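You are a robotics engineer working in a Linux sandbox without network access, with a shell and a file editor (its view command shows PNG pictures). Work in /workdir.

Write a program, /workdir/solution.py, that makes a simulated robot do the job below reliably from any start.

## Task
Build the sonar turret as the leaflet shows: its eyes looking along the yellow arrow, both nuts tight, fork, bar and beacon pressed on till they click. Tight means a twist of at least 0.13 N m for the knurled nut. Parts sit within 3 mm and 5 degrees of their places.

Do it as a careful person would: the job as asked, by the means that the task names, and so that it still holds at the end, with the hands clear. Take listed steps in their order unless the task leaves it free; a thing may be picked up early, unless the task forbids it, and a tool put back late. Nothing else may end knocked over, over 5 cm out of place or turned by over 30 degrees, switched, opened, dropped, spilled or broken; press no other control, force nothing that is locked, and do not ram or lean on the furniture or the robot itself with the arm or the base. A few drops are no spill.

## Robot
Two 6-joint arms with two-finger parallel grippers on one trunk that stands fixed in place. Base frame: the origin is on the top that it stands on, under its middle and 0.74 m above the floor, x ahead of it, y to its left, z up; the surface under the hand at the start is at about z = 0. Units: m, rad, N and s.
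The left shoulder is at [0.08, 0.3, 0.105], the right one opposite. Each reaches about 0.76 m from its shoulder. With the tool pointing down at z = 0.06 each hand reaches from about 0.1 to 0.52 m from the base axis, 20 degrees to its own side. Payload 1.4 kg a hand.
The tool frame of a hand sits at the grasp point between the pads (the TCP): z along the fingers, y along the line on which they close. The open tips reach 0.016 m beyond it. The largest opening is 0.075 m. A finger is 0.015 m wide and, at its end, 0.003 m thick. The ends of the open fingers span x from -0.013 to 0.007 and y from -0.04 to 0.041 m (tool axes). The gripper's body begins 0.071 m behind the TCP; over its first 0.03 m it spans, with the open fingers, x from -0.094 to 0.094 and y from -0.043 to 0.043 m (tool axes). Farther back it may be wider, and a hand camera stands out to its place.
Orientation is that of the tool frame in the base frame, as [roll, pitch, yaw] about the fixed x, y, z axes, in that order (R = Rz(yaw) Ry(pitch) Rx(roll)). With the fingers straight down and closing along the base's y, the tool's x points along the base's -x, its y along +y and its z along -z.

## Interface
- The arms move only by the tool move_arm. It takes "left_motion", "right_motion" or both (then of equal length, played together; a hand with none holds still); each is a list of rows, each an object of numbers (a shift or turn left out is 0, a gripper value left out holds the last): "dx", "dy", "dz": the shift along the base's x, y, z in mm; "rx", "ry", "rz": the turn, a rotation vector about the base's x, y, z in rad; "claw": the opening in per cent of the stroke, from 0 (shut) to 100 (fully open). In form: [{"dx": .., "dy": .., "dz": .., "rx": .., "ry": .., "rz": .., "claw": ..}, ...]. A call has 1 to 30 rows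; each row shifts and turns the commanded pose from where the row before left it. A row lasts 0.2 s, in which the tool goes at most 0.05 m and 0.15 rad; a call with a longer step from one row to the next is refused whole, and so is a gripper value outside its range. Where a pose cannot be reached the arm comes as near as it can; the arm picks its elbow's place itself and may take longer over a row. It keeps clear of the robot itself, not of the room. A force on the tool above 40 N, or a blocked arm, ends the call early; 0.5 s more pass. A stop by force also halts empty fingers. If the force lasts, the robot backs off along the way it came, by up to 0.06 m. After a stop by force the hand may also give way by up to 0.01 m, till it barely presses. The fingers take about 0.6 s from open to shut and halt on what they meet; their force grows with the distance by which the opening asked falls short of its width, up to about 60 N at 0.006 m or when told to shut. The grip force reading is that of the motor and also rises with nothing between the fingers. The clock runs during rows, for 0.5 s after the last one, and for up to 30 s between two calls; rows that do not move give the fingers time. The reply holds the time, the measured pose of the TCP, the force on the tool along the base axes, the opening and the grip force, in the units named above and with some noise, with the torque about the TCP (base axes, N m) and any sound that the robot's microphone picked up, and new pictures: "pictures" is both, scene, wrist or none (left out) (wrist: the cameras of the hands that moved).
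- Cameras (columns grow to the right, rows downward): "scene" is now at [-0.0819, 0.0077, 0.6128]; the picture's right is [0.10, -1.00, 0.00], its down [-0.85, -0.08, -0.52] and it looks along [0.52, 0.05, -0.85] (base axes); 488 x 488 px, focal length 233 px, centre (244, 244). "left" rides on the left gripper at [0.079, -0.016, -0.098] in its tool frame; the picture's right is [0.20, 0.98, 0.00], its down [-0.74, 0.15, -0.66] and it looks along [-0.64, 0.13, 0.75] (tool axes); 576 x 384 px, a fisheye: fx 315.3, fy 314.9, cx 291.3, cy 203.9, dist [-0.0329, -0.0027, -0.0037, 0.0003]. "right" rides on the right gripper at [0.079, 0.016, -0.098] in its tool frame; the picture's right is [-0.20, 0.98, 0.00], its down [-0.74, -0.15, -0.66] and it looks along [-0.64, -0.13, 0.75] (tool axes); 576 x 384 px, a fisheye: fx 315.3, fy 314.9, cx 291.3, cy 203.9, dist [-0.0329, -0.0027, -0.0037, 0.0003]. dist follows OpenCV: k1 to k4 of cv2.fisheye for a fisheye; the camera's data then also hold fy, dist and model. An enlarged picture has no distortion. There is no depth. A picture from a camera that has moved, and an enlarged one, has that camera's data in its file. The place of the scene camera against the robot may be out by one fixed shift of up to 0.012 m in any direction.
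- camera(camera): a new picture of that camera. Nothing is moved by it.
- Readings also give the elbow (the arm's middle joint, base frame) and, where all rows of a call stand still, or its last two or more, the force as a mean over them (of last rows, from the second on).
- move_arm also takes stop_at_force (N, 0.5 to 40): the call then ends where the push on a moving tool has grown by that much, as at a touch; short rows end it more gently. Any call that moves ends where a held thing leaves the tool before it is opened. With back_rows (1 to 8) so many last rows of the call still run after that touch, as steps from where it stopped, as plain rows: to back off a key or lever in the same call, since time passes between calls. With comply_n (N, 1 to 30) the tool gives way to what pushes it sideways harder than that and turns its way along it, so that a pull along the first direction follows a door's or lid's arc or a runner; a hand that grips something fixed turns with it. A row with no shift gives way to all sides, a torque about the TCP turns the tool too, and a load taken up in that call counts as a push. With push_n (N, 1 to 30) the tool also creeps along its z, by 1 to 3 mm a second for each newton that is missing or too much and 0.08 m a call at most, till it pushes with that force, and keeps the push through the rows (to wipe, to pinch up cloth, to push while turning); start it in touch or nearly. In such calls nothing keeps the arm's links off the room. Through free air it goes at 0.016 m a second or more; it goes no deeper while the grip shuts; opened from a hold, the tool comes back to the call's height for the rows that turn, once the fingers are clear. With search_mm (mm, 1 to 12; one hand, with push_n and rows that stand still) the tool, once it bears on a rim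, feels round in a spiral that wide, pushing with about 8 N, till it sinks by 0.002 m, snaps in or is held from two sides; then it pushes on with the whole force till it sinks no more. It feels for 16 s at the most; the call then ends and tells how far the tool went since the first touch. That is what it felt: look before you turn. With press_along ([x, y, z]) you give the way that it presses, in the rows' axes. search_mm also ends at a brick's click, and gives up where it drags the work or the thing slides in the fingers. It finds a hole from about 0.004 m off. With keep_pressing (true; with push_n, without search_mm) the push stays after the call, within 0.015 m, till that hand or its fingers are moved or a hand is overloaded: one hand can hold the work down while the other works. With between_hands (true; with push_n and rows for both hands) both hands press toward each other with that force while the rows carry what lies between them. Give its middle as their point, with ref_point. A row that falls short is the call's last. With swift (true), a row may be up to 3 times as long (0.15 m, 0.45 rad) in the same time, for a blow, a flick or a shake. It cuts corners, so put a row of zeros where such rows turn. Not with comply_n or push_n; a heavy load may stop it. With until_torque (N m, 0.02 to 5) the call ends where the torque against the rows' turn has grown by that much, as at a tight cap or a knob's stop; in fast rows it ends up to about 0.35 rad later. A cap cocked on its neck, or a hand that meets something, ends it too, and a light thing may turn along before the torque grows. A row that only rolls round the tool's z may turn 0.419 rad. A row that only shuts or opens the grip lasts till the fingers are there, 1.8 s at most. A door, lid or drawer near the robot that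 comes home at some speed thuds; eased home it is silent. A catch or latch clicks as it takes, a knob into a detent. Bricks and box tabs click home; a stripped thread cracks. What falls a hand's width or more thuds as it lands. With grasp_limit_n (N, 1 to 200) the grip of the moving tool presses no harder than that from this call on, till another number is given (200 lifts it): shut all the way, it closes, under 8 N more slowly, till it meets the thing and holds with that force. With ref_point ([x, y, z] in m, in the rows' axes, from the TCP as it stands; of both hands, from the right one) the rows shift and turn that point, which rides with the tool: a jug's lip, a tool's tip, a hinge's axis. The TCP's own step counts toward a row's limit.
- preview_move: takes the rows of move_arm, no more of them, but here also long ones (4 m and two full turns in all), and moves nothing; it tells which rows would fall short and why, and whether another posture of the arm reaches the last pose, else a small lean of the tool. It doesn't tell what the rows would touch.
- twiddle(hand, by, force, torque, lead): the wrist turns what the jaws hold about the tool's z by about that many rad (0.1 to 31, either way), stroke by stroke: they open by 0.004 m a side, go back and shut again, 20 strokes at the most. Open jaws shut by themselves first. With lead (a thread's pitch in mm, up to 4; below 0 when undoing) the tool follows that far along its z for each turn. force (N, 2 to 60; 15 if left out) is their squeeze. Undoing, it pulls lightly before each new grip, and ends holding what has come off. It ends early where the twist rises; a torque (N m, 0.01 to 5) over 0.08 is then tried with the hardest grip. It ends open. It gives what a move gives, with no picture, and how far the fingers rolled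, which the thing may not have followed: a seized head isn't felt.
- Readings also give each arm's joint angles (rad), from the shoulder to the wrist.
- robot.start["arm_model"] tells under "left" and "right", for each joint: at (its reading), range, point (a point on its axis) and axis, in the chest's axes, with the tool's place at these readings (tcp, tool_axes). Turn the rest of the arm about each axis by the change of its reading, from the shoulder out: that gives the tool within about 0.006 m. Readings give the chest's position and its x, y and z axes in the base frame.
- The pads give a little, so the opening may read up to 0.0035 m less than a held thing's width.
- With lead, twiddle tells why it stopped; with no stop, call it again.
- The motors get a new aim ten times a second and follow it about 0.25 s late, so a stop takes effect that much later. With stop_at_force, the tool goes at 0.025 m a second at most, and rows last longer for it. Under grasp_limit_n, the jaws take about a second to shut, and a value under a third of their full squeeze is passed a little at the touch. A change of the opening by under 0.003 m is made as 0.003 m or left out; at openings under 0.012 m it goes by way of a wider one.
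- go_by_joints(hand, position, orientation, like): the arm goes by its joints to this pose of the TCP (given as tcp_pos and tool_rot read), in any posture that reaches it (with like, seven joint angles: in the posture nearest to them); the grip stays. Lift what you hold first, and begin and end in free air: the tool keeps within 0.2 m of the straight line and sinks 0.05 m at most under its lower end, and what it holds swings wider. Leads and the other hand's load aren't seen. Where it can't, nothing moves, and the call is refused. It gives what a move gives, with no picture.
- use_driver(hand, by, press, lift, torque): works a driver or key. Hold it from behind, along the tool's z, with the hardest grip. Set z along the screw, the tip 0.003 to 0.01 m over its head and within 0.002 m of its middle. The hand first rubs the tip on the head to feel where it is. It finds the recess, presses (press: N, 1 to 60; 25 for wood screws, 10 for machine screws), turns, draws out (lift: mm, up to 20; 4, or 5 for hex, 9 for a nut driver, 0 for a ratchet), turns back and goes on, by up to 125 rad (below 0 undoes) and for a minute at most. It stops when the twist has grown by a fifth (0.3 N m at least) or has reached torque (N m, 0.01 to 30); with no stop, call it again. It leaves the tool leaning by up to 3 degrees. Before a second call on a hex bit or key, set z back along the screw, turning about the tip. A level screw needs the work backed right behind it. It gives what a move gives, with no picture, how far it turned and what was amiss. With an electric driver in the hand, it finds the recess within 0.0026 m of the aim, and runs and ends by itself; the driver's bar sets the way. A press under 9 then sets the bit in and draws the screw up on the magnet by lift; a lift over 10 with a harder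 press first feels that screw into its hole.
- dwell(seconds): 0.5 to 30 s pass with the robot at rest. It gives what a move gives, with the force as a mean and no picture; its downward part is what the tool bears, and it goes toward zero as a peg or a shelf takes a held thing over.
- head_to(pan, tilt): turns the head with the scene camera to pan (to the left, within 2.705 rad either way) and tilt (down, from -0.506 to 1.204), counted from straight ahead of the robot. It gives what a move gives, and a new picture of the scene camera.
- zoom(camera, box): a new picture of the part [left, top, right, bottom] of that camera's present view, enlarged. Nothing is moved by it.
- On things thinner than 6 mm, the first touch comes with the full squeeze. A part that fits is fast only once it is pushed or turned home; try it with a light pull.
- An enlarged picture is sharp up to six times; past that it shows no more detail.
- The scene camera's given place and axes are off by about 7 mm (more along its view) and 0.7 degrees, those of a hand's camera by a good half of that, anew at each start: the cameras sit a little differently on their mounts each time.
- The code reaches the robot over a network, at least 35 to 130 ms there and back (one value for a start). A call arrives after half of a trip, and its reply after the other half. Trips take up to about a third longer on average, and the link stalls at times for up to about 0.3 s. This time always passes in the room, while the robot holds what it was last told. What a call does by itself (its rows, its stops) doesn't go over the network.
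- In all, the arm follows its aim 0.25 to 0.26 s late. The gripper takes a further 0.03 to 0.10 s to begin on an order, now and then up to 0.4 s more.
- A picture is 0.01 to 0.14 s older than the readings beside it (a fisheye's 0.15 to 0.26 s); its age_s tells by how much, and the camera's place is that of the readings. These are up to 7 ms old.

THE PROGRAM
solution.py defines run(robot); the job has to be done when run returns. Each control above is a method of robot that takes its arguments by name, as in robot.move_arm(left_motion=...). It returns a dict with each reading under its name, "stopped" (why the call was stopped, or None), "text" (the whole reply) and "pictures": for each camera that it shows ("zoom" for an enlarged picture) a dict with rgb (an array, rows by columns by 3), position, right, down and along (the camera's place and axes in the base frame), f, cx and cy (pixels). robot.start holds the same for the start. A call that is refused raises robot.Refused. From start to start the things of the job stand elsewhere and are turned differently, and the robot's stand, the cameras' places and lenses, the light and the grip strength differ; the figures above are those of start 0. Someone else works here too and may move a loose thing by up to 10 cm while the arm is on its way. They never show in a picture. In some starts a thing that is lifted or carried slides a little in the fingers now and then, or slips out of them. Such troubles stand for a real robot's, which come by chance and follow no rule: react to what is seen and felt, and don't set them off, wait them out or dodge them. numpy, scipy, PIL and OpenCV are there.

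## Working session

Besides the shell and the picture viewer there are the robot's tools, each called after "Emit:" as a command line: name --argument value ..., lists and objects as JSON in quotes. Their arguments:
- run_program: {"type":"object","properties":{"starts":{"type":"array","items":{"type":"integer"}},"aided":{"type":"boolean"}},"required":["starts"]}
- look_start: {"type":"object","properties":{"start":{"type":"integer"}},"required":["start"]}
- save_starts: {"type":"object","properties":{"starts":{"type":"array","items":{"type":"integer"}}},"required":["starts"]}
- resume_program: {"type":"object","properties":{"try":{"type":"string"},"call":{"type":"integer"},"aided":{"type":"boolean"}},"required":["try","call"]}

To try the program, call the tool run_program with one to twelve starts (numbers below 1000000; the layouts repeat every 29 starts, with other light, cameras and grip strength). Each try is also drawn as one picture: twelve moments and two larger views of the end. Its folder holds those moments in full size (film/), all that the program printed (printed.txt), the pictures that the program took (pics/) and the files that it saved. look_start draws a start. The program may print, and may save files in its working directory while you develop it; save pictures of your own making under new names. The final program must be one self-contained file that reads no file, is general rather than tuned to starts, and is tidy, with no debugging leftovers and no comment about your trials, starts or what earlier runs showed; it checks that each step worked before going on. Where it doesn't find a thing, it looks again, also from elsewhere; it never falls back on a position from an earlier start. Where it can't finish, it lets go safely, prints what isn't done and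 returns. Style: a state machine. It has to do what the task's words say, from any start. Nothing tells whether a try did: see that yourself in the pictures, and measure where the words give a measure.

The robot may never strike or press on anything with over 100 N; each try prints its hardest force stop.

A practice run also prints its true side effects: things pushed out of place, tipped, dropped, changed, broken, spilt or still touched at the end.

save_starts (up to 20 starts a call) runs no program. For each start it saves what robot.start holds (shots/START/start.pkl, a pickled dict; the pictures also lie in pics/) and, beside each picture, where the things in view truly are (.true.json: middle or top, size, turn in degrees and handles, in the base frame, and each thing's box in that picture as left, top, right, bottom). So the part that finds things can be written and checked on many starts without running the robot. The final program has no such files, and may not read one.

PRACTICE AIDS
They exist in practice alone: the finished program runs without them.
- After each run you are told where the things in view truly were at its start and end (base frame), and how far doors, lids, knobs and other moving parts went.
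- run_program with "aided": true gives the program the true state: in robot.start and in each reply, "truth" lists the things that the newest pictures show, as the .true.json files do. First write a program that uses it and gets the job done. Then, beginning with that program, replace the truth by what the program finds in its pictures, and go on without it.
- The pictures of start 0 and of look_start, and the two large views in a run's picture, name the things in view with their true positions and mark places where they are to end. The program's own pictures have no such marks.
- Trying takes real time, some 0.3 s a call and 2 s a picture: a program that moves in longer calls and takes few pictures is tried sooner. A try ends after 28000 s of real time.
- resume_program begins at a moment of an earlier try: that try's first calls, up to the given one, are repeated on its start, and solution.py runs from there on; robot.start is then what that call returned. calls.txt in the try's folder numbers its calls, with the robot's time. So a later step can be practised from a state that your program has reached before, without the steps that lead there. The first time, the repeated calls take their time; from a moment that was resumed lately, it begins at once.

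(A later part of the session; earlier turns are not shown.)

```bash
cd /workdir/dev; cat p4_vision.py p5_kin.py p6_find.py
```

```text
from p2_shape import *


# ---------------------------------------------------------------- pictures and edge fitting

BOARD_TINT = np.array([-0.37, -0.2], np.float32)


class View:
    """An enlarged (pinhole) picture with the pose of its camera."""

    def __init__(self, picture, T=None, bias=0.0):
        self.rgb = picture['rgb']
        self.f = picture['f']
        self.centre = np.array([picture['cx'], picture['cy']]) - 0.5
        self.T = camera_pose(picture) if T is None else T
        self.size = np.array(self.rgb.shape[1::-1])
        self.smooth = cv2.GaussianBlur(np.sqrt(self.rgb.astype(np.float32) + 4), (0, 0), 0.8)
        levels = np.log(self.smooth ** 2 + 4)
        tint = levels[..., ::2] - levels[..., 1:2]
        sample = tint[::4, ::4].reshape(-1, 2)
        board = (np.abs(sample - BOARD_TINT - (-0.05, 0)) < (0.22, 0.13)).all(1)
        self.bias = np.median(sample[board], 0) - BOARD_TINT if board.mean() > 0.03 else bias
        self.tint = tint - self.bias

    def mask(self, colour):
        """Where the picture has a colour, by its red and blue against its green."""
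        red, blue = self.tint[..., 0], self.tint[..., 1]
        if colour == 'blue':
            return (blue > 0.25) & (red < -0.15)
        if colour == 'red':
            return (red > 0.65) & (blue > -0.55)
        if colour in ('orange', 'brass'):
            reddish = red > np.where(self.rgb[..., 0] > 240, 0.3, 0.43)
            return reddish & (blue < -0.5) if colour == 'orange' else ~reddish & (blue < -0.62)
        if colour == 'green':
            return (red < -0.25) & (np.abs(blue + 0.2) < 0.1)
        return (np.abs(red) < 0.13) & (np.abs(blue - 0.02) < 0.16)

    def around(self, point, radius):
        """The part of the view that shows a ball in the room."""
        half = 1.3 * self.f * radius / apply(inv(self.T), point)[2]
        (left, top), (right, bottom) = np.clip(self.project(point) + [[-half], [half]], 0, self.size).astype(int)
        part = copy.copy(self)
        part.rgb, part.smooth, part.tint = (a[top:bottom, left:right] for a in (self.rgb, self.smooth, self.tint))
        part.centre, part.size = self.centre - (left, top), np.array([right - left, bottom - top])
        return part

    def project(self, points):
        """Of points in the room."""
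        return self.pixels(apply(inv(self.T), points))

    def on_level(self, pixels, z):
        """Where the pixels' rays meet the height z."""
        rays = self.rays(pixels) @ self.T[:3, :3].T
        return self.T[:3, 3] + rays * (z - self.T[2, 3]) / np.minimum(rays[..., 2:], -1e-3)

    def pixels(self, points):
        """Of points in the camera's frame."""
        return self.centre + self.f * points[..., :2] / np.maximum(points[..., 2:], 1e-3)

    def rays(self, pixels):
        flat = (np.asarray(pixels, float) - self.centre) / self.f
        return unit(np.concatenate([flat, np.ones_like(flat[..., :1])], -1))

    def shows(self, pixels, border=3):
        return ((pixels > border) & (pixels < self.size - 1 - border)).all(-1)


def camera_pose(picture):
    u, _, vt = np.linalg.svd(np.array([picture['right'], picture['down'], picture['along']]).T)
    return pose(u @ vt, picture['position'])


class Contour:
    """Samples of the edges that a shape at pose T (camera's frame) shows in a view."""

    def __init__(self, view, shape, T, others=(), count=350):
        eye = inv(T)[:3, 3]
        segments, owners, printed = [], [], []
        for k, solid in enumerate(shape.solids):
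            flat = view.pixels(apply(T, solid.vertices)).astype(np.float32)
            hull = solid.vertices[cv2.convexHull(flat, returnPoints=False)[:, 0]]
            creases = solid.edges[(np.einsum('nij,nj->ni', solid.edges[:, 2:],
                                             unit(eye - solid.edges[:, 0])) > 0.1).all(1)]
            segments += [np.stack([hull, np.roll(hull, -1, 0)], 1), creases[:, :2]]
            owners.append(np.full(len(hull) + len(creases), k))
            printed += [np.zeros(len(hull), bool), (creases[:, 2] == creases[:, 3]).all(1)]
        segments, owners, printed = np.vstack(segments), np.concatenate(owners), np.concatenate(printed)
        ends = view.pixels(apply(T, segments))
        lengths = np.minimum(norm(ends[:, 1] - ends[:, 0]), view.size.max()) + 1e-6
        marks = np.cumsum(lengths)
        stations = np.arange(0.5, marks[-1], max(2.0, marks[-1] / (2 * count)))
        i = np.searchsorted(marks, stations)
        part = ((marks[i] - stations) / lengths[i])[:, None]
        points = segments[i, 1] + part * (segments[i, 0] - segments[i, 1])
        across = unit(ends[i, 1] - ends[i, 0])[:, ::-1] * (1, -1)
        seen = apply(T, points)
        pixels, distance = view.pixels(seen), norm(seen)
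        step = across * (0.12 * MM * view.f / distance)[:, None]
        bodies = [(shape, T)] + list(others)
        depth, which, normals = (a.reshape(2, len(i), *a.shape[1:]) for a in
                                 cast(bodies, view.rays(np.vstack([pixels - step, pixels + step]))))
        colours = np.array([s.colour for body, _ in bodies for s in body.solids] + [''])[which]
        in_front = (which != owners[i]) & (depth < distance - 0.6 * MM)
        in_front |= (which == owners[i]) & printed[i] & (depth < distance - 1.5 * MM)
        leap = np.abs(np.minimum(depth[0], 9) - np.minimum(depth[1], 9)) > 2 * MM
        two_colours = colours[0] != colours[1]
        bend = (normals[0] * normals[1]).sum(1) < 0.9
        keep = view.shows(pixels) & ~in_front.any(0) & (printed[i] | leap | two_colours | bend)
        keep &= points[:, 2] > shape.floor
        self.points, self.pixels, self.across = points[keep], pixels[keep], across[keep]
        self.weights = np.where(two_colours | printed[i], 1.0, 0.35)[keep]


def edge_profiles(view, pixels, across, reach):
    """Strength of the colour change along each sample's normal, for offsets -reach..reach."""
    offsets = np.arange(-reach - 1, reach + 2, dtype=np.float32)
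    along = across[:, ::-1] * (1, -1)
    total = 0
    for side in (-1.5, 0, 1.5):
        at = ((pixels + side * along)[:, None] + offsets[:, None] * across[:, None]).astype(np.float32)
        total = total + cv2.remap(view.smooth, at, None, cv2.INTER_LINEAR, borderMode=cv2.BORDER_REPLICATE)
    return norm(total[:, 2:] - total[:, :-2]) / 6


def match_edges(view, contour, reach):
    """For each sample the offset to the likeliest edge within reach, and a trust from 0 to 1."""
    strength = edge_profiles(view, contour.pixels, contour.across, reach + 1)
    left, middle, right = strength[:, :-2], strength[:, 1:-1], strength[:, 2:]
    offsets = np.arange(-reach, reach + 1)
    merit = ((middle >= left) & (middle > right)) * np.sqrt(middle) * np.exp(-(offsets / reach) ** 2)
    rows, best = np.arange(len(merit)), merit.argmax(1)
    a, b, c = left[rows, best], middle[rows, best], right[rows, best]
    fine = np.clip(0.5 * (a - c) / np.minimum(a - 2 * b + c, -1e-6), -0.5, 0.5)
    return offsets[best] + fine, np.clip((b - 0.08) / 0.25, 0, 1) * (merit[rows, best] > 0)


def pixel_jacobian(view, seen, across, about):
    """How far samples move along their normals as the body shifts, and turns about a point."""
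    slope = view.f / seen[:, 2:] * np.c_[across, -(across * seen[:, :2]).sum(1) / seen[:, 2]]
    return np.c_[slope, np.cross(seen - about, slope)]


Fit = collections.namedtuple('Fit', 'pose share noise rest')


def fit(shape, T, view, others, reaches, doubt, prior=None):
    """Moves a shape until its edges lie on those of the view, drawn toward prior (else T) as far as
    the covariance doubt allows. Gives the pose, the share of its edges that were found, the
    covariance of what the edges tell, and the further step that they alone would take."""
    prior = (T if prior is None else prior) @ shift(shape.centre)
    firmness, back = np.linalg.inv(doubt), inv(view.T)
    others = [(s, back @ P) for s, P in others]
    for reach in reaches:
        contour = Contour(view, shape, back @ T, others)
        if len(contour.points) < 12:
            return Fit(T, 0.0, None, None)
        offsets, trust = match_edges(view, contour, reach)
        targets = contour.pixels + offsets[:, None] * contour.across
        for spread in np.array([1, 0.5, 0.3, 0.25]) * reach + 0.2:
            middle, seen = apply(T, shape.centre), apply(back @ T, contour.points)
            error = ((targets - view.pixels(seen)) * contour.across).sum(1)
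            J = pixel_jacobian(view, seen, contour.across, apply(back, middle)) @ np.kron(np.eye(2), back[:3, :3])
            w = contour.weights * trust / (1 + (error / spread) ** 2) ** 2 / (4 * spread ** 2)
            H, pull = J.T @ (J * w[:, None]) + np.diag([25.0] * 3 + [0.1] * 3), J.T @ (w * error)
            step = np.linalg.solve(H + firmness, pull + firmness @ difference(prior, T @ shift(shape.centre)))
            T = shift(step[:3]) @ turn(step[3:], middle) @ T
    share = np.average(np.minimum(2 * trust, 1) * np.exp(-(error / 1.5) ** 2), weights=contour.weights)
    return Fit(T, share, np.linalg.inv(H), np.linalg.solve(H, pull) - step)


def edge_maps(view, scale):
    """Blurred edge strength in a picture reduced by scale, for eight directions of the normal."""
    small = cv2.resize(view.smooth, None, fx=1 / scale, fy=1 / scale, interpolation=cv2.INTER_AREA)
    gx, gy = (cv2.Sobel(small, cv2.CV_32F, *order) / 8 for order in ((1, 0), (0, 1)))
    maps = []
    for a in np.arange(8) * np.pi / 8:
        c, s = np.float32(np.cos(a)), np.float32(np.sin(a))
        strength = np.maximum(norm(c * gx + s * gy) - norm(c * gy - s * gx), 0)
        maps.append(cv2.GaussianBlur(strength / (strength + 0.4), (0, 0), 0.8))
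    return np.array(maps)


def slide(view, shape, poses, others=(), reach=60, scale=3):
    """Shifts each pose across the view to where its edges agree best; gives (merit, pose), best first."""
    n = int(reach / scale)
    maps = np.pad(edge_maps(view, scale), ((0, 0), (n + 1, n + 1), (n + 1, n + 1)))
    windows = np.lib.stride_tricks.sliding_window_view(maps, (2 * n + 1, 2 * n + 1), (1, 2))
    back, results = inv(view.T), []
    for T in poses:
        contour = Contour(view, shape, back @ T, [(s, back @ P) for s, P in others], count=200)
        if len(contour.points) < 10:
            continue
        bins = np.round(np.arctan2(*contour.across.T[::-1]) * 8 / np.pi).astype(int) % 8
        u, v = np.round((contour.pixels.T + 0.5) / scale + 0.5).astype(int)
        merit = np.tensordot(contour.weights, windows[bins, v, u], 1) / contour.weights.sum()
        dv, du = np.unravel_index(merit.argmax(), merit.shape)
        middle = apply(back @ T, contour.points.mean(0))
        moved = view.rays(view.pixels(middle) + scale * np.array([du - n, dv - n])) * norm(middle)
        results.append((merit.max(), shift(view.T[:3, :3] @ (moved - middle)) @ T))
    return sorted(results, key=lambda result: -result[0])
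from p1_geom import *


# ---------------------------------------------------------------- the arms' linkage
# Joints: swivel, shoulder, elbow, wrist pitch, wrist yaw, roll; at zero the upper arm
# stands upright and the rest points ahead. Postures and poses may come in stacks.

LINKS = np.array([(0, 0, 0), (0.02, 0, 0), (0, 0, 0.264), (0.245, 0, 0.06), (0.074, 0, 0), (0, 0, 0)])
AXES = np.array([Z, Y, Y, Y, Z, X])
TOOL = pose(np.array([Z, Y, -X]), (0.1664, 0, -0.044))
LOWEST = np.array([-2.58, -1.536, -1.536, -1.536, -1.536, -2.059])
HIGHEST = np.array([2.58, 2.059, 1.483, 1.536, 1.536, 2.059])
BASES = {'left': np.array([0.06, 0.3, 0.105]), 'right': np.array([0.06, -0.3, 0.105])}


def joint_frames(base, q):
    """The frame after each joint, and last the tool's."""
    frames = [shift(base)]
    for link, axis, angle in zip(LINKS, AXES, np.moveaxis(q, -1, 0)[..., None, None]):
        spin = np.pad(np.cross(np.eye(3), axis), (0, 1))
        frames.append(frames[-1] @ (shift(link) + np.sin(angle) * spin + (1 - np.cos(angle)) * spin @ spin))
    return np.array(frames[1:] + [frames[-1] @ TOOL])


def forward(base, q):
    return joint_frames(base, q)[-1]


def inverse(base, T):
    """Joint angles for a tool pose; not-a-number where it is too far."""
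    R = T[..., :3, :3]
    x, y, z = np.moveaxis(T[..., :3, 3] - base - R @ (TOOL[:3, 3] @ TOOL[:3, :3]), -1, 0)
    swivel = np.arctan2(y, x)
    cos, sin = np.cos(swivel)[..., None], np.sin(swivel)[..., None]
    ahead, aside = cos * R[..., 0, :] + sin * R[..., 1, :], cos * R[..., 1, :] - sin * R[..., 0, :]
    pitch, yaw = np.arctan2(-R[..., 2, 2], ahead[..., 2]), np.arcsin(np.clip(aside[..., 2], -1, 1))
    upper, fore, crook = LINKS[2, 2], norm(LINKS[3]), np.arctan2(LINKS[3, 2], LINKS[3, 0])
    out, up = np.hypot(x, y) - LINKS[1, 0] - LINKS[4, 0] * np.cos(pitch), z + LINKS[4, 0] * np.sin(pitch)
    cosine = (out ** 2 + up ** 2 - upper ** 2 - fore ** 2) / (2 * upper * fore)
    bend = np.arccos(np.where(np.abs(cosine) < 1, cosine, np.nan))
    shoulder = np.arctan2(out, up) - np.arctan2(fore * np.sin(bend), upper + fore * cosine)
    elbow = bend + crook - np.pi / 2
    wrist = (pitch - shoulder - elbow + np.pi) % (2 * np.pi) - np.pi
    return np.stack([swivel, shoulder, elbow, wrist, yaw, np.arctan2(aside[..., 0], aside[..., 1])], -1)


def leeway(q):
    """How far the joints are from their nearest stop; below zero where the pose is out of reach."""
    return np.nan_to_num(np.minimum(q - LOWEST, HIGHEST - q).min(-1), nan=-1.0)


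def jacobian(frames, point):
    """Shift of a point of the tool, and its turn, for each joint."""
    axes = np.einsum('nij,nj->ni', frames[:6, :3, :3], AXES)
    return np.c_[np.cross(axes, point - frames[:6, :3, 3]), axes].T
from p3_parts import *
from p4_vision import *


# ---------------------------------------------------------------- the room as a map of heights

class Terrain:
    """The height of whatever stands on each millimetre of the desk, and where things may be set down."""

    CORNER, CELLS = np.array([-0.4, -0.75]), np.array([1400, 1650])

    def __init__(self, heights=None, usable=None):
        self.heights, self.usable = np.zeros(self.CELLS, np.float32) if heights is None else heights, usable

    def cells(self, points):
        return np.clip((points[..., :2] - self.CORNER) / MM, 0, self.CELLS - 1).astype(int)

    def clearances(self, points):
        cells = self.cells(points)
        return points[..., 2] - self.heights[cells[..., 0], cells[..., 1]]

    def stamp(self, shape, T):
        """Adds a shape, as seen from far above."""
        corners = self.cells(apply(T, shape.vertices))
        (x0, y0), (x1, y1) = corners.min(0), corners.max(0) + 1
        eye = np.array([*T[:2, 3], 100.0])
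        rays = unit(np.pad(np.mgrid[x0:x1, y0:y1].reshape(2, -1).T * MM + MM / 2 + self.CORNER,
                           ((0, 0), (0, 1))) - eye)
        tops = eye[2] + rays[:, 2] * cast([(shape, shift(-eye) @ T)], rays)[0]
        np.maximum(self.heights[x0:x1, y0:y1], tops.reshape(x1 - x0, y1 - y0), self.heights[x0:x1, y0:y1],
                   casting='unsafe')

    def block(self, outline, height):
        """Adds an upright prism."""
        cells = self.cells(outline)
        low, high = cells.min(0), cells.max(0) + 1
        prism = cv2.fillConvexPoly(np.zeros(high - low, np.float32),
                                   cv2.convexHull((cells - low)[:, ::-1].astype(np.int32)), float(height))
        patch = self.heights[low[0]:high[0], low[1]:high[1]]
        np.maximum(patch, prism, patch)

    def copy(self):
        return Terrain(self.heights.copy(), self.usable)

    def widened(self, millimetres):
        disc = cv2.getStructuringElement(cv2.MORPH_ELLIPSE, (2 * millimetres + 1,) * 2)
        return Terrain(cv2.dilate(self.heights, disc), self.usable)

    def rest(self, shape, T, along=Z):
        """The pose, shifted along an upward direction till the shape just touches."""
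        for _ in range(1 if along is Z else 3):
            T = shift(-along / along[2] * self.clearances(apply(T, shape.skin)).min()) @ T
        return T


# ---------------------------------------------------------------- finding the board and the parts

def stitch(tiles):
    """One picture from enlarged pictures of the same camera."""
    centres = np.array([(tile['cx'], tile['cy']) for tile in tiles])
    centre = centres.max(0)
    width, height = (centre - centres.min(0) + len(tiles[0]['rgb'])).astype(int)
    rgb = np.full((height, width, 3), 128, np.uint8)
    for tile, own in zip(tiles, centres):
        scale = tiles[0]['f'] / tile['f']
        warp = np.c_[scale * np.eye(2), centre - scale * own + (scale - 1) / 2]
        cv2.warpAffine(tile['rgb'], warp, (width, height), rgb, cv2.INTER_LINEAR, cv2.BORDER_TRANSPARENT)
    return dict(tiles[0], rgb=rgb, cx=centre[0], cy=centre[1])


def blobs(mask, opening=3):
    """The pixels of each connected patch, largest first."""
    mask = cv2.morphologyEx(mask.astype(np.uint8), cv2.MORPH_OPEN, np.ones((opening, opening)))
    count, labels, stats, _ = cv2.connectedComponentsWithStats(mask)
    patches = [np.argwhere(labels[y:y + h, x:x + w] == k)[:, ::-1] + (x, y)
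               for k, (x, y, w, h, area) in enumerate(stats) if k and area > 20]
    return sorted(patches, key=len, reverse=True)


def outline_board(view):
    """The board's rough pose from its green, and how large it appears against its true size."""
    patches = blobs(view.mask('green'), 1 + 2 * int(view.f / 300 + 0.5))
    if not patches:
        return None, 0.0
    pixels = np.vstack([patch for patch in patches if len(patch) > len(patches[0]) / 10])
    middle, sides, degrees = cv2.minAreaRect(view.on_level(pixels, BOARD_TOP)[:, :2].astype(np.float32))
    yaw = degrees * DEG + (np.pi / 2 if sides[0] < sides[1] else 0)
    yaw += np.pi * (rot(yaw * Z)[:2, 1] @ middle < 0)
    return pose(rot(yaw * Z), (*middle, 0)), sum(sides) / (BOARD.high - BOARD.low)[:2].sum()


def level_on_board(view):
    """Corrects the view's camera pose so that the board lies level on the desk. Gives the
    board's pose and the share of its edges that were found."""
    T, scale = outline_board(view)
    eye = view.T[:3, 3]
    T = shift((T[:3, 3] - eye) * (1 / scale - 1)) @ T
    T, share, *_ = fit(BOARD, T, view, (), (14, 10, 6, 3, 2, 2), spreads(20, 1.2))
    level = pose(rot(swing(T[:3, 2], Z)) @ T[:3, :3], T[:3, 3] * (1, 1, 0))
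    view.T = level @ inv(T) @ view.T
    return level, share


SURE, PLAUSIBLE = 0.72, 0.5


class Kind:
    """What a part looks like: its telling colour and how much of it shows (mm²), the ways up on
    which it rests, and the half turns that leave it the same (alike) or nearly so (twins)."""

    def __init__(self, name, colour, area, ups, alike=(), twins=(), is_round=False):
        self.name, self.shape, self.colour, self.is_round = name, SHAPES[name], colour, is_round
        self.area, self.ups = area * MM ** 2, unit(ups)
        bulk = max(self.shape.solids, key=lambda solid: solid.radius).centre
        self.alike = [np.eye(4)] + [turn(np.pi * axis) for axis in alike]
        self.twins = [np.eye(4)] + [turn(np.pi * axis, bulk) for axis in twins]
        self.coloured = np.array([solid.colour == colour for solid in self.shape.solids] + [False])

    @functools.cache
    def attitudes(self, leaning):
        """Turns in which it may lie: flat, or else leaning on something."""
        leans = [lean * d for lean in (0.4, 0.8) for d in circle(Z, 4)] if leaning else [ORIGIN]
        found = []
        for up, lean, yaw in itertools.product(self.ups, leans, np.arange(0, 360, 15) * DEG):
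            R = rot(yaw * Z) @ rot(lean) @ rot(swing(up, Z))
            if not found or self.turn_from(np.array(found), R).min() > 10 * DEG:
                found.append(R)
        return found

    def turn_from(self, A, B):
        """The angle between attitudes, leaving aside turns that make no difference."""
        if self.is_round:
            return np.arccos(np.clip(A[..., :3, 2] @ B[:3, 2], -1, 1))
        traces = [(A[..., :3, :3] * (B[:3, :3] @ S[:3, :3])).sum((-1, -2)) for S in self.alike]
        return np.arccos(np.clip((np.max(traces, 0) - 1) / 2, -1, 1))


KINDS = {kind.name: kind for kind in (
    Kind('foot', 'grey', 12000, [Z], twins=[Z]),
    Kind('servo', 'blue', 1700, [Z, Y, -Y, (0.96, 0, 0.27), (-0.96, 0, 0.27)], twins=[X, Y, Z]),
    Kind('plate', 'steel', 2700, [Z], alike=[Z]),
    Kind('nut', 'brass', 350, [Z, -Z, Y], twins=[X], is_round=True),
    Kind('fork', 'orange', 1200, [(0, 1, -0.07), Z], alike=[Z]),
    Kind('sensor', 'blue', 800, [Y, -Y, (0, 0.39, 0.92), (0, 0.45, -0.89)], twins=[Y]),
    Kind('bar', 'orange', 1100, [Z, -Z, Y], alike=[Z], twins=[X]),
    Kind('beacon', 'red', 280, [(0, 1, -0.05)], is_round=True))}


def silhouettes(view, bodies, border=2):
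    mask = np.zeros(view.size[::-1], np.uint8)
    for shape, T in bodies:
        for solid in shape.solids:
            seen = apply(inv(view.T) @ T, solid.vertices)
            if seen[:, 2].min() > 0.02:
                cv2.fillConvexPoly(mask, cv2.convexHull(view.pixels(seen).astype(np.int32)), 1)
    return cv2.dilate(mask, np.ones((2 * border + 1,) * 2)) > 0


def colour_agreement(kind, view, T, others=()):
    """How well the places where the part would show its colour match those where the view does."""
    back = inv(view.T)
    corners = view.project(apply(T, kind.shape.vertices))
    low, high = corners.min(0), corners.max(0)
    pixels = grid(*np.linspace(low - (high - low) * 0.1, high + (high - low) * 0.1, 36).T)
    pixels = pixels[view.shows(pixels)]
    which = cast([(kind.shape, back @ T)] + [(s, back @ P) for s, P in others], view.rays(pixels))[1]
    free = which < len(kind.shape.solids)
    expected = kind.coloured[which[free]]
    seen = view.mask(kind.colour)[tuple(np.round(pixels[free]).astype(int).T[::-1])]
    return (expected & seen).sum() / max((expected | seen).sum(), 1)


def best_fit(kind, view, poses, reach, others=(), tries=5):
    """The best of several rough poses, each slid by up to reach (m) and fitted: (merit, pose)."""
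    per_mm = view.f * MM / norm(apply(poses[0], kind.shape.centre) - view.T[:3, 3])
    scale = max(1, round(per_mm * 1.2))
    ranked = slide(view, kind.shape, poses, others, reach * per_mm / MM, scale)
    ranked = sorted(ranked[:3 * tries], key=lambda r: -r[0] - 0.3 * colour_agreement(kind, view, r[1], others))
    results = [(0.0, poses[0])]
    for _, T in ranked[:tries]:
        T, share, *_ = fit(kind.shape, T, view, others, (2 * scale + 1, scale + 2, 3, 2), spreads(10, 17))
        results.append((0.6 * share + 0.4 * colour_agreement(kind, view, T, others), T))
    return max(results, key=lambda result: result[0])


def recognise(kind, view, patch, ground, others=(), leaning=False):
    """The pose that best explains a patch of the part's colour: (merit, pose)."""
    ray = view.T[:3, :3] @ view.rays(patch.mean(0))
    middle = Shape([s for s in kind.shape.solids if s.colour == kind.colour]).centre
    spot = view.on_level(patch.mean(0), 0.02)
    poses = [ground.rest(kind.shape, pose(R, spot - R @ middle), -ray) for R in kind.attitudes(leaning)]
    near = view.around(spot, kind.shape.radius + 0.03)
    merit, T = best_fit(kind, near, poses, 0.25 * kind.shape.radius + 3 * MM, others, 12 if leaning else 5)
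    return merit, ground.rest(kind.shape, T, -ray)


def detect(view, names, ground, known, allowed):
    """Finds the named parts among what the known bodies leave unexplained, at places that
    allowed(point) accepts. Gives (name, pose, merit) for those that it finds."""
    names, known, found = list(names), list(known), []
    for colour in ('grey', 'steel', 'blue', 'orange', 'red', 'brass'):
        tried = {}
        while kinds := {KINDS[name] for name in names if KINDS[name].colour == colour}:
            mask = view.mask(colour) & ~silhouettes(view, known)
            for patch in blobs(mask, int(view.f / 50) if colour == 'grey' else 3):
                spot = view.on_level(patch.mean(0), 0.02)
                area = len(patch) * (apply(inv(view.T), spot)[2] / view.f) ** 2
                near = [(s, P) for s, P in known if norm(apply(P, s.centre) - spot) < s.radius + 0.05]
                for kind in kinds:
                    key = kind.name, len(patch), *patch[0]
                    if key not in tried and allowed(spot) and 0.15 < area / kind.area < 2.4:
                        tried[key] = recognise(kind, view, patch, ground, near), (kind, view, patch, ground, near)
            if max((merit for (merit, _), _ in tried.values()), default=1) < SURE:
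                for key, (flat, case) in tried.items():
                    if case:
                        tried[key] = max(flat, recognise(*case, leaning=True), key=lambda r: r[0]), None
            best = max(tried, key=lambda key: tried[key][0][0], default=None)
            if best is None or tried[best][0][0] < PLAUSIBLE:
                break
            merit, T = tried[best][0]
            names.remove(best[0])
            found.append((best[0], T, merit))
            known.append((SHAPES[best[0]], T))
            tried = {key: tried[key] for key in tried if key[1:] != best[1:] and key[0] in names}
    return found
```

```bash
cd /workdir/dev; cat p7_belief.py p8_robot.py
```

```text
from p6_find import *


# ---------------------------------------------------------------- what is believed about all poses

class Belief:
    """A Kalman filter over the errors of all frames: the arms, the cameras and the parts."""

    def __init__(self):
        self.frames, self.P = [], np.zeros((0, 0))

    def add(self, frame, covariance):
        self.frames.append(frame)
        self.P = block_diag(self.P, covariance)
        return slice(len(self.P) - len(covariance), len(self.P))

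    def doubt(self, base, frame):
        """The covariance of a frame's pose against another's, in the room's axes."""
        H = frame.slope(frame.middle) - base.slope(frame.middle)
        return H @ self.P @ H.T

    def measure(self, base, frame, T, noise, rest=0.0):
        """Takes in that the frame stands at T, nudged by rest, if base is where it is believed."""
        relative = inv(base.pose) @ T @ shift(frame.pivot)
        applied = np.zeros(len(self.P))
        for _ in range(3):
            H = frame.slope(frame.middle) - base.slope(frame.middle)
            gain = np.linalg.solve(H @ self.P @ H.T + noise, H @ self.P).T
            error = difference(base.pose @ relative, frame.pose @ shift(frame.pivot)) + rest
            step = gain @ (error + H @ applied) - applied
            applied += step
            for each in self.frames:
                each.correct(step[each.slots])
        kept = np.eye(len(self.P)) - gain @ H
        self.P = kept @ self.P @ kept.T + gain @ noise @ gain.T


class Frame:
    """An uncertain pose that rides on a parent frame. Its errors count in its own axes, about its pivot."""

    def __init__(self, belief, parent, local, covariance, pivot=ORIGIN):
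        self.belief, self.parent, self.local, self.pivot = belief, parent, local, pivot
        self.slots = belief.add(self, covariance)

    @property
    def pose(self):
        return self.parent.pose @ self.local if self.parent else self.local

    @property
    def known(self):
        return True

    @property
    def middle(self):
        return apply(self.pose, self.pivot)

    def own_slope(self, point):
        R = self.pose[:3, :3]
        return np.block([[R, np.cross(R.T, point - self.middle).T], [0 * R, R]])

    def slope(self, point):
        """How a point of the frame shifts, and the frame turns, with each of the belief's errors."""
        H = self.parent.slope(point) if self.parent else np.zeros((6, len(self.belief.P)))
        H[:, self.slots] += self.own_slope(point)
        return H

    def correct(self, step):
        self.local = self.local @ shift(step[:3]) @ turn(step[3:], self.pivot)

    def loosen(self, covariance):
        """Adds doubt, given in the room's axes."""
        back = self.own_slope(self.middle).T
        self.belief.P[self.slots, self.slots] += back @ covariance @ back.T

    def attach(self, parent):
        """Lets it ride on another frame from where it is."""
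        before, T = self.slope(self.middle), self.pose
        self.parent, self.local = parent, inv(parent.pose) @ T
        change = np.eye(len(self.belief.P))
        change[self.slots] += self.own_slope(self.middle).T @ (before - self.slope(self.middle))
        self.belief.P = change @ self.belief.P @ change.T

    def put(self, parent, T, covariance):
        """Forgets where it was."""
        self.parent, self.local = parent, inv(parent.pose) @ T
        self.belief.P[self.slots] = self.belief.P[:, self.slots] = 0
        self.loosen(covariance)


class Part(Frame):
    def __init__(self, belief, name):
        self.name, self.kind, self.shape = name, KINDS[name], SHAPES[name]
        super().__init__(belief, None, np.eye(4), spreads(0, 0), self.shape.centre)

    @property
    def known(self):
        return bool(self.parent) and self.parent.known
from p5_kin import *
from p7_belief import *


# ---------------------------------------------------------------- the robot's cameras and arms

STROKE = 0.075
ROW_KEYS, ROW_UNITS = ('dx', 'dy', 'dz', 'rx', 'ry', 'rz'), np.repeat([MM, 1], 3)
DRAWN_BACK, PARKED = np.array([(0, -0.6, 0, 1.4, 0, 0), (0, -0.25, -1.05, 1.3, 0, 0)])

# Sections of a finger along the tool's z: z, front x, back x, inner y, outer y.
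FINGER = np.array([(16, 7, -4.73, -0.18, 2.77), (-4.24, 5.89, -22.79, 0.28, 6.78), (-36, 6.59, -53.78, 2.8, 17.26),
                   (-49, 7, -97, 4, 26)])


class Trouble(Exception):
    """A step did not go as it should."""


@functools.lru_cache(8)
def finger_shape(width):
    solids = []
    for s in SIDES:
        corners = [[(x, s * (width / MM / 2 + y), z) for x, y in
                    ((front, inner), (front, outer), (back, inner), (back, inner + 1.5))]
                   for z, front, back, inner, outer in FINGER]
        solids += [Solid(a + b, 'black') for a, b in zip(corners, corners[1:])]
    return Shape(solids, floor=-24 * MM)


def read_tool(reply, side):
    return pose(Rotation.from_euler('xyz', reply[side + '_tool_rot']).as_matrix(), reply[side + '_tcp_pos'])


def straight_rows(step, pace=0.045):
    """Equal rows for a shift and a turn, each shifting by no more than the pace."""
    n = int(max(norm(step[:3]) / pace, norm(step[3:]) / 0.145)) + 1
    return [dict(zip(ROW_KEYS, (step / ROW_UNITS / n).tolist()))] * n


def rows_through(poses):
    return [row for A, B in zip(poses, poses[1:]) for row in straight_rows(difference(B, A))]


class Link:
    """The line to the robot; keeps the arms' readings fresh and counts the snaps that are heard."""

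    def __init__(self, robot):
        self.robot, self.arms, self.reply, self.snaps = robot, [], robot.start, 0

    def __call__(self, control, **arguments):
        try:
            self.reply = getattr(self.robot, control)(**arguments)
        except self.robot.Refused as refusal:
            raise Trouble(f'{control} was refused: {refusal}')
        self.snaps += any(sound in str(self.reply.get('heard')) for sound in ('snap', 'click'))
        for arm in self.arms if control != 'zoom' else ():
            arm.read(self.reply)
        return self.reply


class Fingers(Frame):
    name = 'fingers'

    @property
    def shape(self):
        return finger_shape(self.parent.width)


class HandCamera(Frame):
    def __init__(self, belief, arm, picture):
        super().__init__(belief, arm, inv(arm.read_pose) @ camera_pose(picture), spreads(3.5, 0.35))
        self.arm, self.bias = arm, 0.0
        self.focal, self.centre = np.array([picture['f'], picture['fy']]), np.array([picture['cx'], picture['cy']])
        self.distortion, self.size = picture['dist'], np.array(picture['rgb'].shape[1::-1])

    def pixels(self, seen):
        """Of points in the camera's frame, in its fisheye picture."""
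        angle = np.arctan2(norm(seen[..., :2]), seen[..., 2])[..., None]
        bent = angle * (1 + sum(k * angle ** (2 * i + 2) for i, k in enumerate(self.distortion)))
        return self.centre + self.focal * bent * unit(seen[..., :2])

    def view(self, points, margin):
        """An enlarged picture of the points, with a margin (m) round them."""
        seen = apply(inv(self.pose), points)
        pixels = np.clip(self.pixels(seen), 0, self.size)
        low, high = pixels.min(0), pixels.max(0)
        side = np.clip((high - low).max() + 2 * margin * self.focal[0] / norm(seen).min(), 160, self.size[1])
        corner = np.clip((low + high - side) / 2, 0, self.size - side)
        bounds = [*corner.tolist(), *(corner + side).tolist()]
        picture = self.arm.link('zoom', camera=self.arm.side, box=bounds)['pictures']['zoom']
        view = View(picture, self.pose, self.bias)
        self.bias = view.bias
        return view


class Arm(Frame):
    """The frame is the tool's. Each joint is off its reading by a fixed amount, by play that
    changes as it moves, and by a flex that grows with its load's lever."""

    OFFSET = np.array([1.5, 1.5, 1.5, 1.5, 1.5, 3.5]) * DEG
    PLAY = np.array([0.15, 0.15, 0.15, 0.3, 0.3, 0.4]) * DEG
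    FLEX, FLEX_SPREAD = np.full(6, 3 * DEG), np.full(6, 2 * DEG)
    WEIGHT_AT = np.array([-0.044, 0, -0.11])
    STIFFNESS = np.array([80, 80, 80, 10, 10, 10])

    def __init__(self, belief, stand, link, side):
        self.link, self.side, self.base = link, side, BASES[side]
        self.errors = np.array([np.zeros(6), np.zeros(6), self.FLEX])
        self.q = inverse(self.base, read_tool(link.reply, side))
        super().__init__(belief, stand, None, np.diag(np.square(np.r_[self.OFFSET, self.PLAY, self.FLEX_SPREAD])))
        self.read(link.reply)
        self.command, self.gripping = self.read_pose, False
        link.arms.append(self)
        self.camera = HandCamera(belief, self, link.reply['pictures'][side])
        self.fingers = Fingers(belief, self, np.eye(4), spreads(0, 0), finger_shape(STROKE).centre)

    def read(self, reply):
        self.read_pose, self.width = read_tool(reply, self.side), reply[self.side + '_grip_width']
        q = inverse(self.base, self.read_pose)
        q = np.where(np.isnan(q), self.q, q)
        travel = np.maximum(np.abs(q - self.q) - 0.001, 0)
        kept = np.exp(-(travel + 0.2 * travel.max()) / 0.1)
        play = np.arange(6, 12) + self.slots.start
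        self.belief.P[play] *= kept[:, None]
        self.belief.P[:, play] *= kept
        self.belief.P[play, play] += (1 - kept ** 2) * self.PLAY ** 2
        self.errors[1] *= kept
        self.q, self.levers = q, self.levers_at(q)
        self.correct(np.zeros(18))

    def levers_at(self, q):
        frames = joint_frames(self.base, q)
        return -jacobian(frames, apply(frames[-1], self.WEIGHT_AT))[2]

    def bend(self, levers):
        return self.errors[0] + self.errors[1] + self.errors[2] * levers

    def correct(self, step):
        self.errors += step.reshape(3, 6)
        self.frames = joint_frames(self.base, self.q + self.bend(self.levers))
        self.local = self.frames[-1]

    def own_slope(self, point):
        J = jacobian(self.parent.pose @ self.frames, point)
        return np.c_[J, J, J * self.levers]

    def posture(self, T):
        """The readings at which the tool truly has the pose, or each of a stack of poses."""
        q = inverse(self.base, inv(self.parent.pose) @ T)
        return q - self.bend(self.levers_at(q) if q.ndim == 1 else self.levers)

    def skeleton(self, q):
        """The joints' frames in the room at these readings."""
        return self.parent.pose @ joint_frames(self.base, q + self.bend(self.levers))

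    def play(self, rows, **options):
        """Runs rows; gives the last reply."""
        for first in range(0, len(rows), 30):
            reply = self.link('move_arm', **{self.side + '_motion': rows[first:first + 30]}, **options)
            if reply['stopped'] or 'leant on' in reply['text']:
                self.command = self.read_pose
                raise Trouble(f"the {self.side} arm was stopped: {reply['stopped'] or 'it touched something'}")
            for row in rows[first:first + 30]:
                self.command = nudge(self.command, np.array([row.get(key, 0) for key in ROW_KEYS]) * ROW_UNITS)
        return reply

    def move(self, rows, **options):
        """Runs rows in free air. Where they end is what later presses are reckoned from."""
        self.play(rows, **options)
        self.command = self.read_pose

    def follow(self, postures):
        """Goes by its joints through the postures, with a breath at each."""
        rows = []
        for a, b in zip([self.q] + postures, postures):
            poses = forward(self.base, np.linspace(a, b, 21))
            steps = np.array([difference(B, A) for A, B in zip(poses, poses[1:])])
            n = int(21 * max(norm(steps[:, :3]).max() / 0.045, norm(steps[:, 3:]).max() / 0.14)) + 1
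            rows += rows_through(forward(self.base, np.linspace(a, b, n + 1))) + [{}]
        self.move(rows)
        if np.abs(self.q - postures[-1]).max() > 0.15:
            raise Trouble(f'the {self.side} arm fell short')

    def way_to(self, T):
        """The shift and turn, as read, that bring the tool truly to the pose."""
        q = self.posture(T)
        if leeway(q) < -0.01:
            raise Trouble(f"a pose is out of the {self.side} arm's reach")
        return difference(forward(self.base, q), self.read_pose)

    def glide(self, T, within=1.5 * MM, pace=15 * MM, tries=3):
        """Goes straight to the pose, and again by what it missed. Gives what it misses in the end."""
        for left in range(tries, -1, -1):
            step = self.way_to(T)
            missed = max(norm(step[:3]), 0.04 * norm(step[3:]))
            if missed < within or not left:
                return missed
            self.move(straight_rows(step, pace) + [{}])

    def strained(self, T, force, point):
        """The command under which the tool, at the pose, presses with a force (a vector) at a point."""
        q = self.posture(T)
        if leeway(q) < -0.01:
            raise Trouble(f"a pose is out of the {self.side} arm's reach")
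        return forward(self.base, q + force @ jacobian(self.skeleton(q), point)[:3] / self.STIFFNESS)

    def press(self, T, force=ORIGIN, point=ORIGIN, pace=4 * MM):
        """Makes for the pose without minding what it misses, to press there with the force."""
        return self.play(straight_rows(difference(self.strained(T, force, point), self.command), pace) + [{}] * 2)

    def trace(self, poses, forces, point, **options):
        """Presses on its way through the poses, one a row."""
        commands = [self.strained(T, force, point) for T, force in zip(poses, forces)]
        return self.play(rows_through([self.command] + commands) + [{}] * 2, **options)

    def open(self, width):
        if self.gripping or abs(width - self.width) > 1.5 * MM:
            self.gripping = False
            self.move([{'claw': 100 * min(width / STROKE, 1)}])

    def shut(self, force, width):
        """Grips a thing of the width."""
        self.gripping = True
        self.play([{'claw': 0}], grasp_limit_n=force)
        if not -4 * MM < self.width - width < 2.5 * MM:
            raise Trouble(f'the {self.side} fingers closed to {self.width / MM:.0f} mm, not {width / MM:.0f} mm')
```

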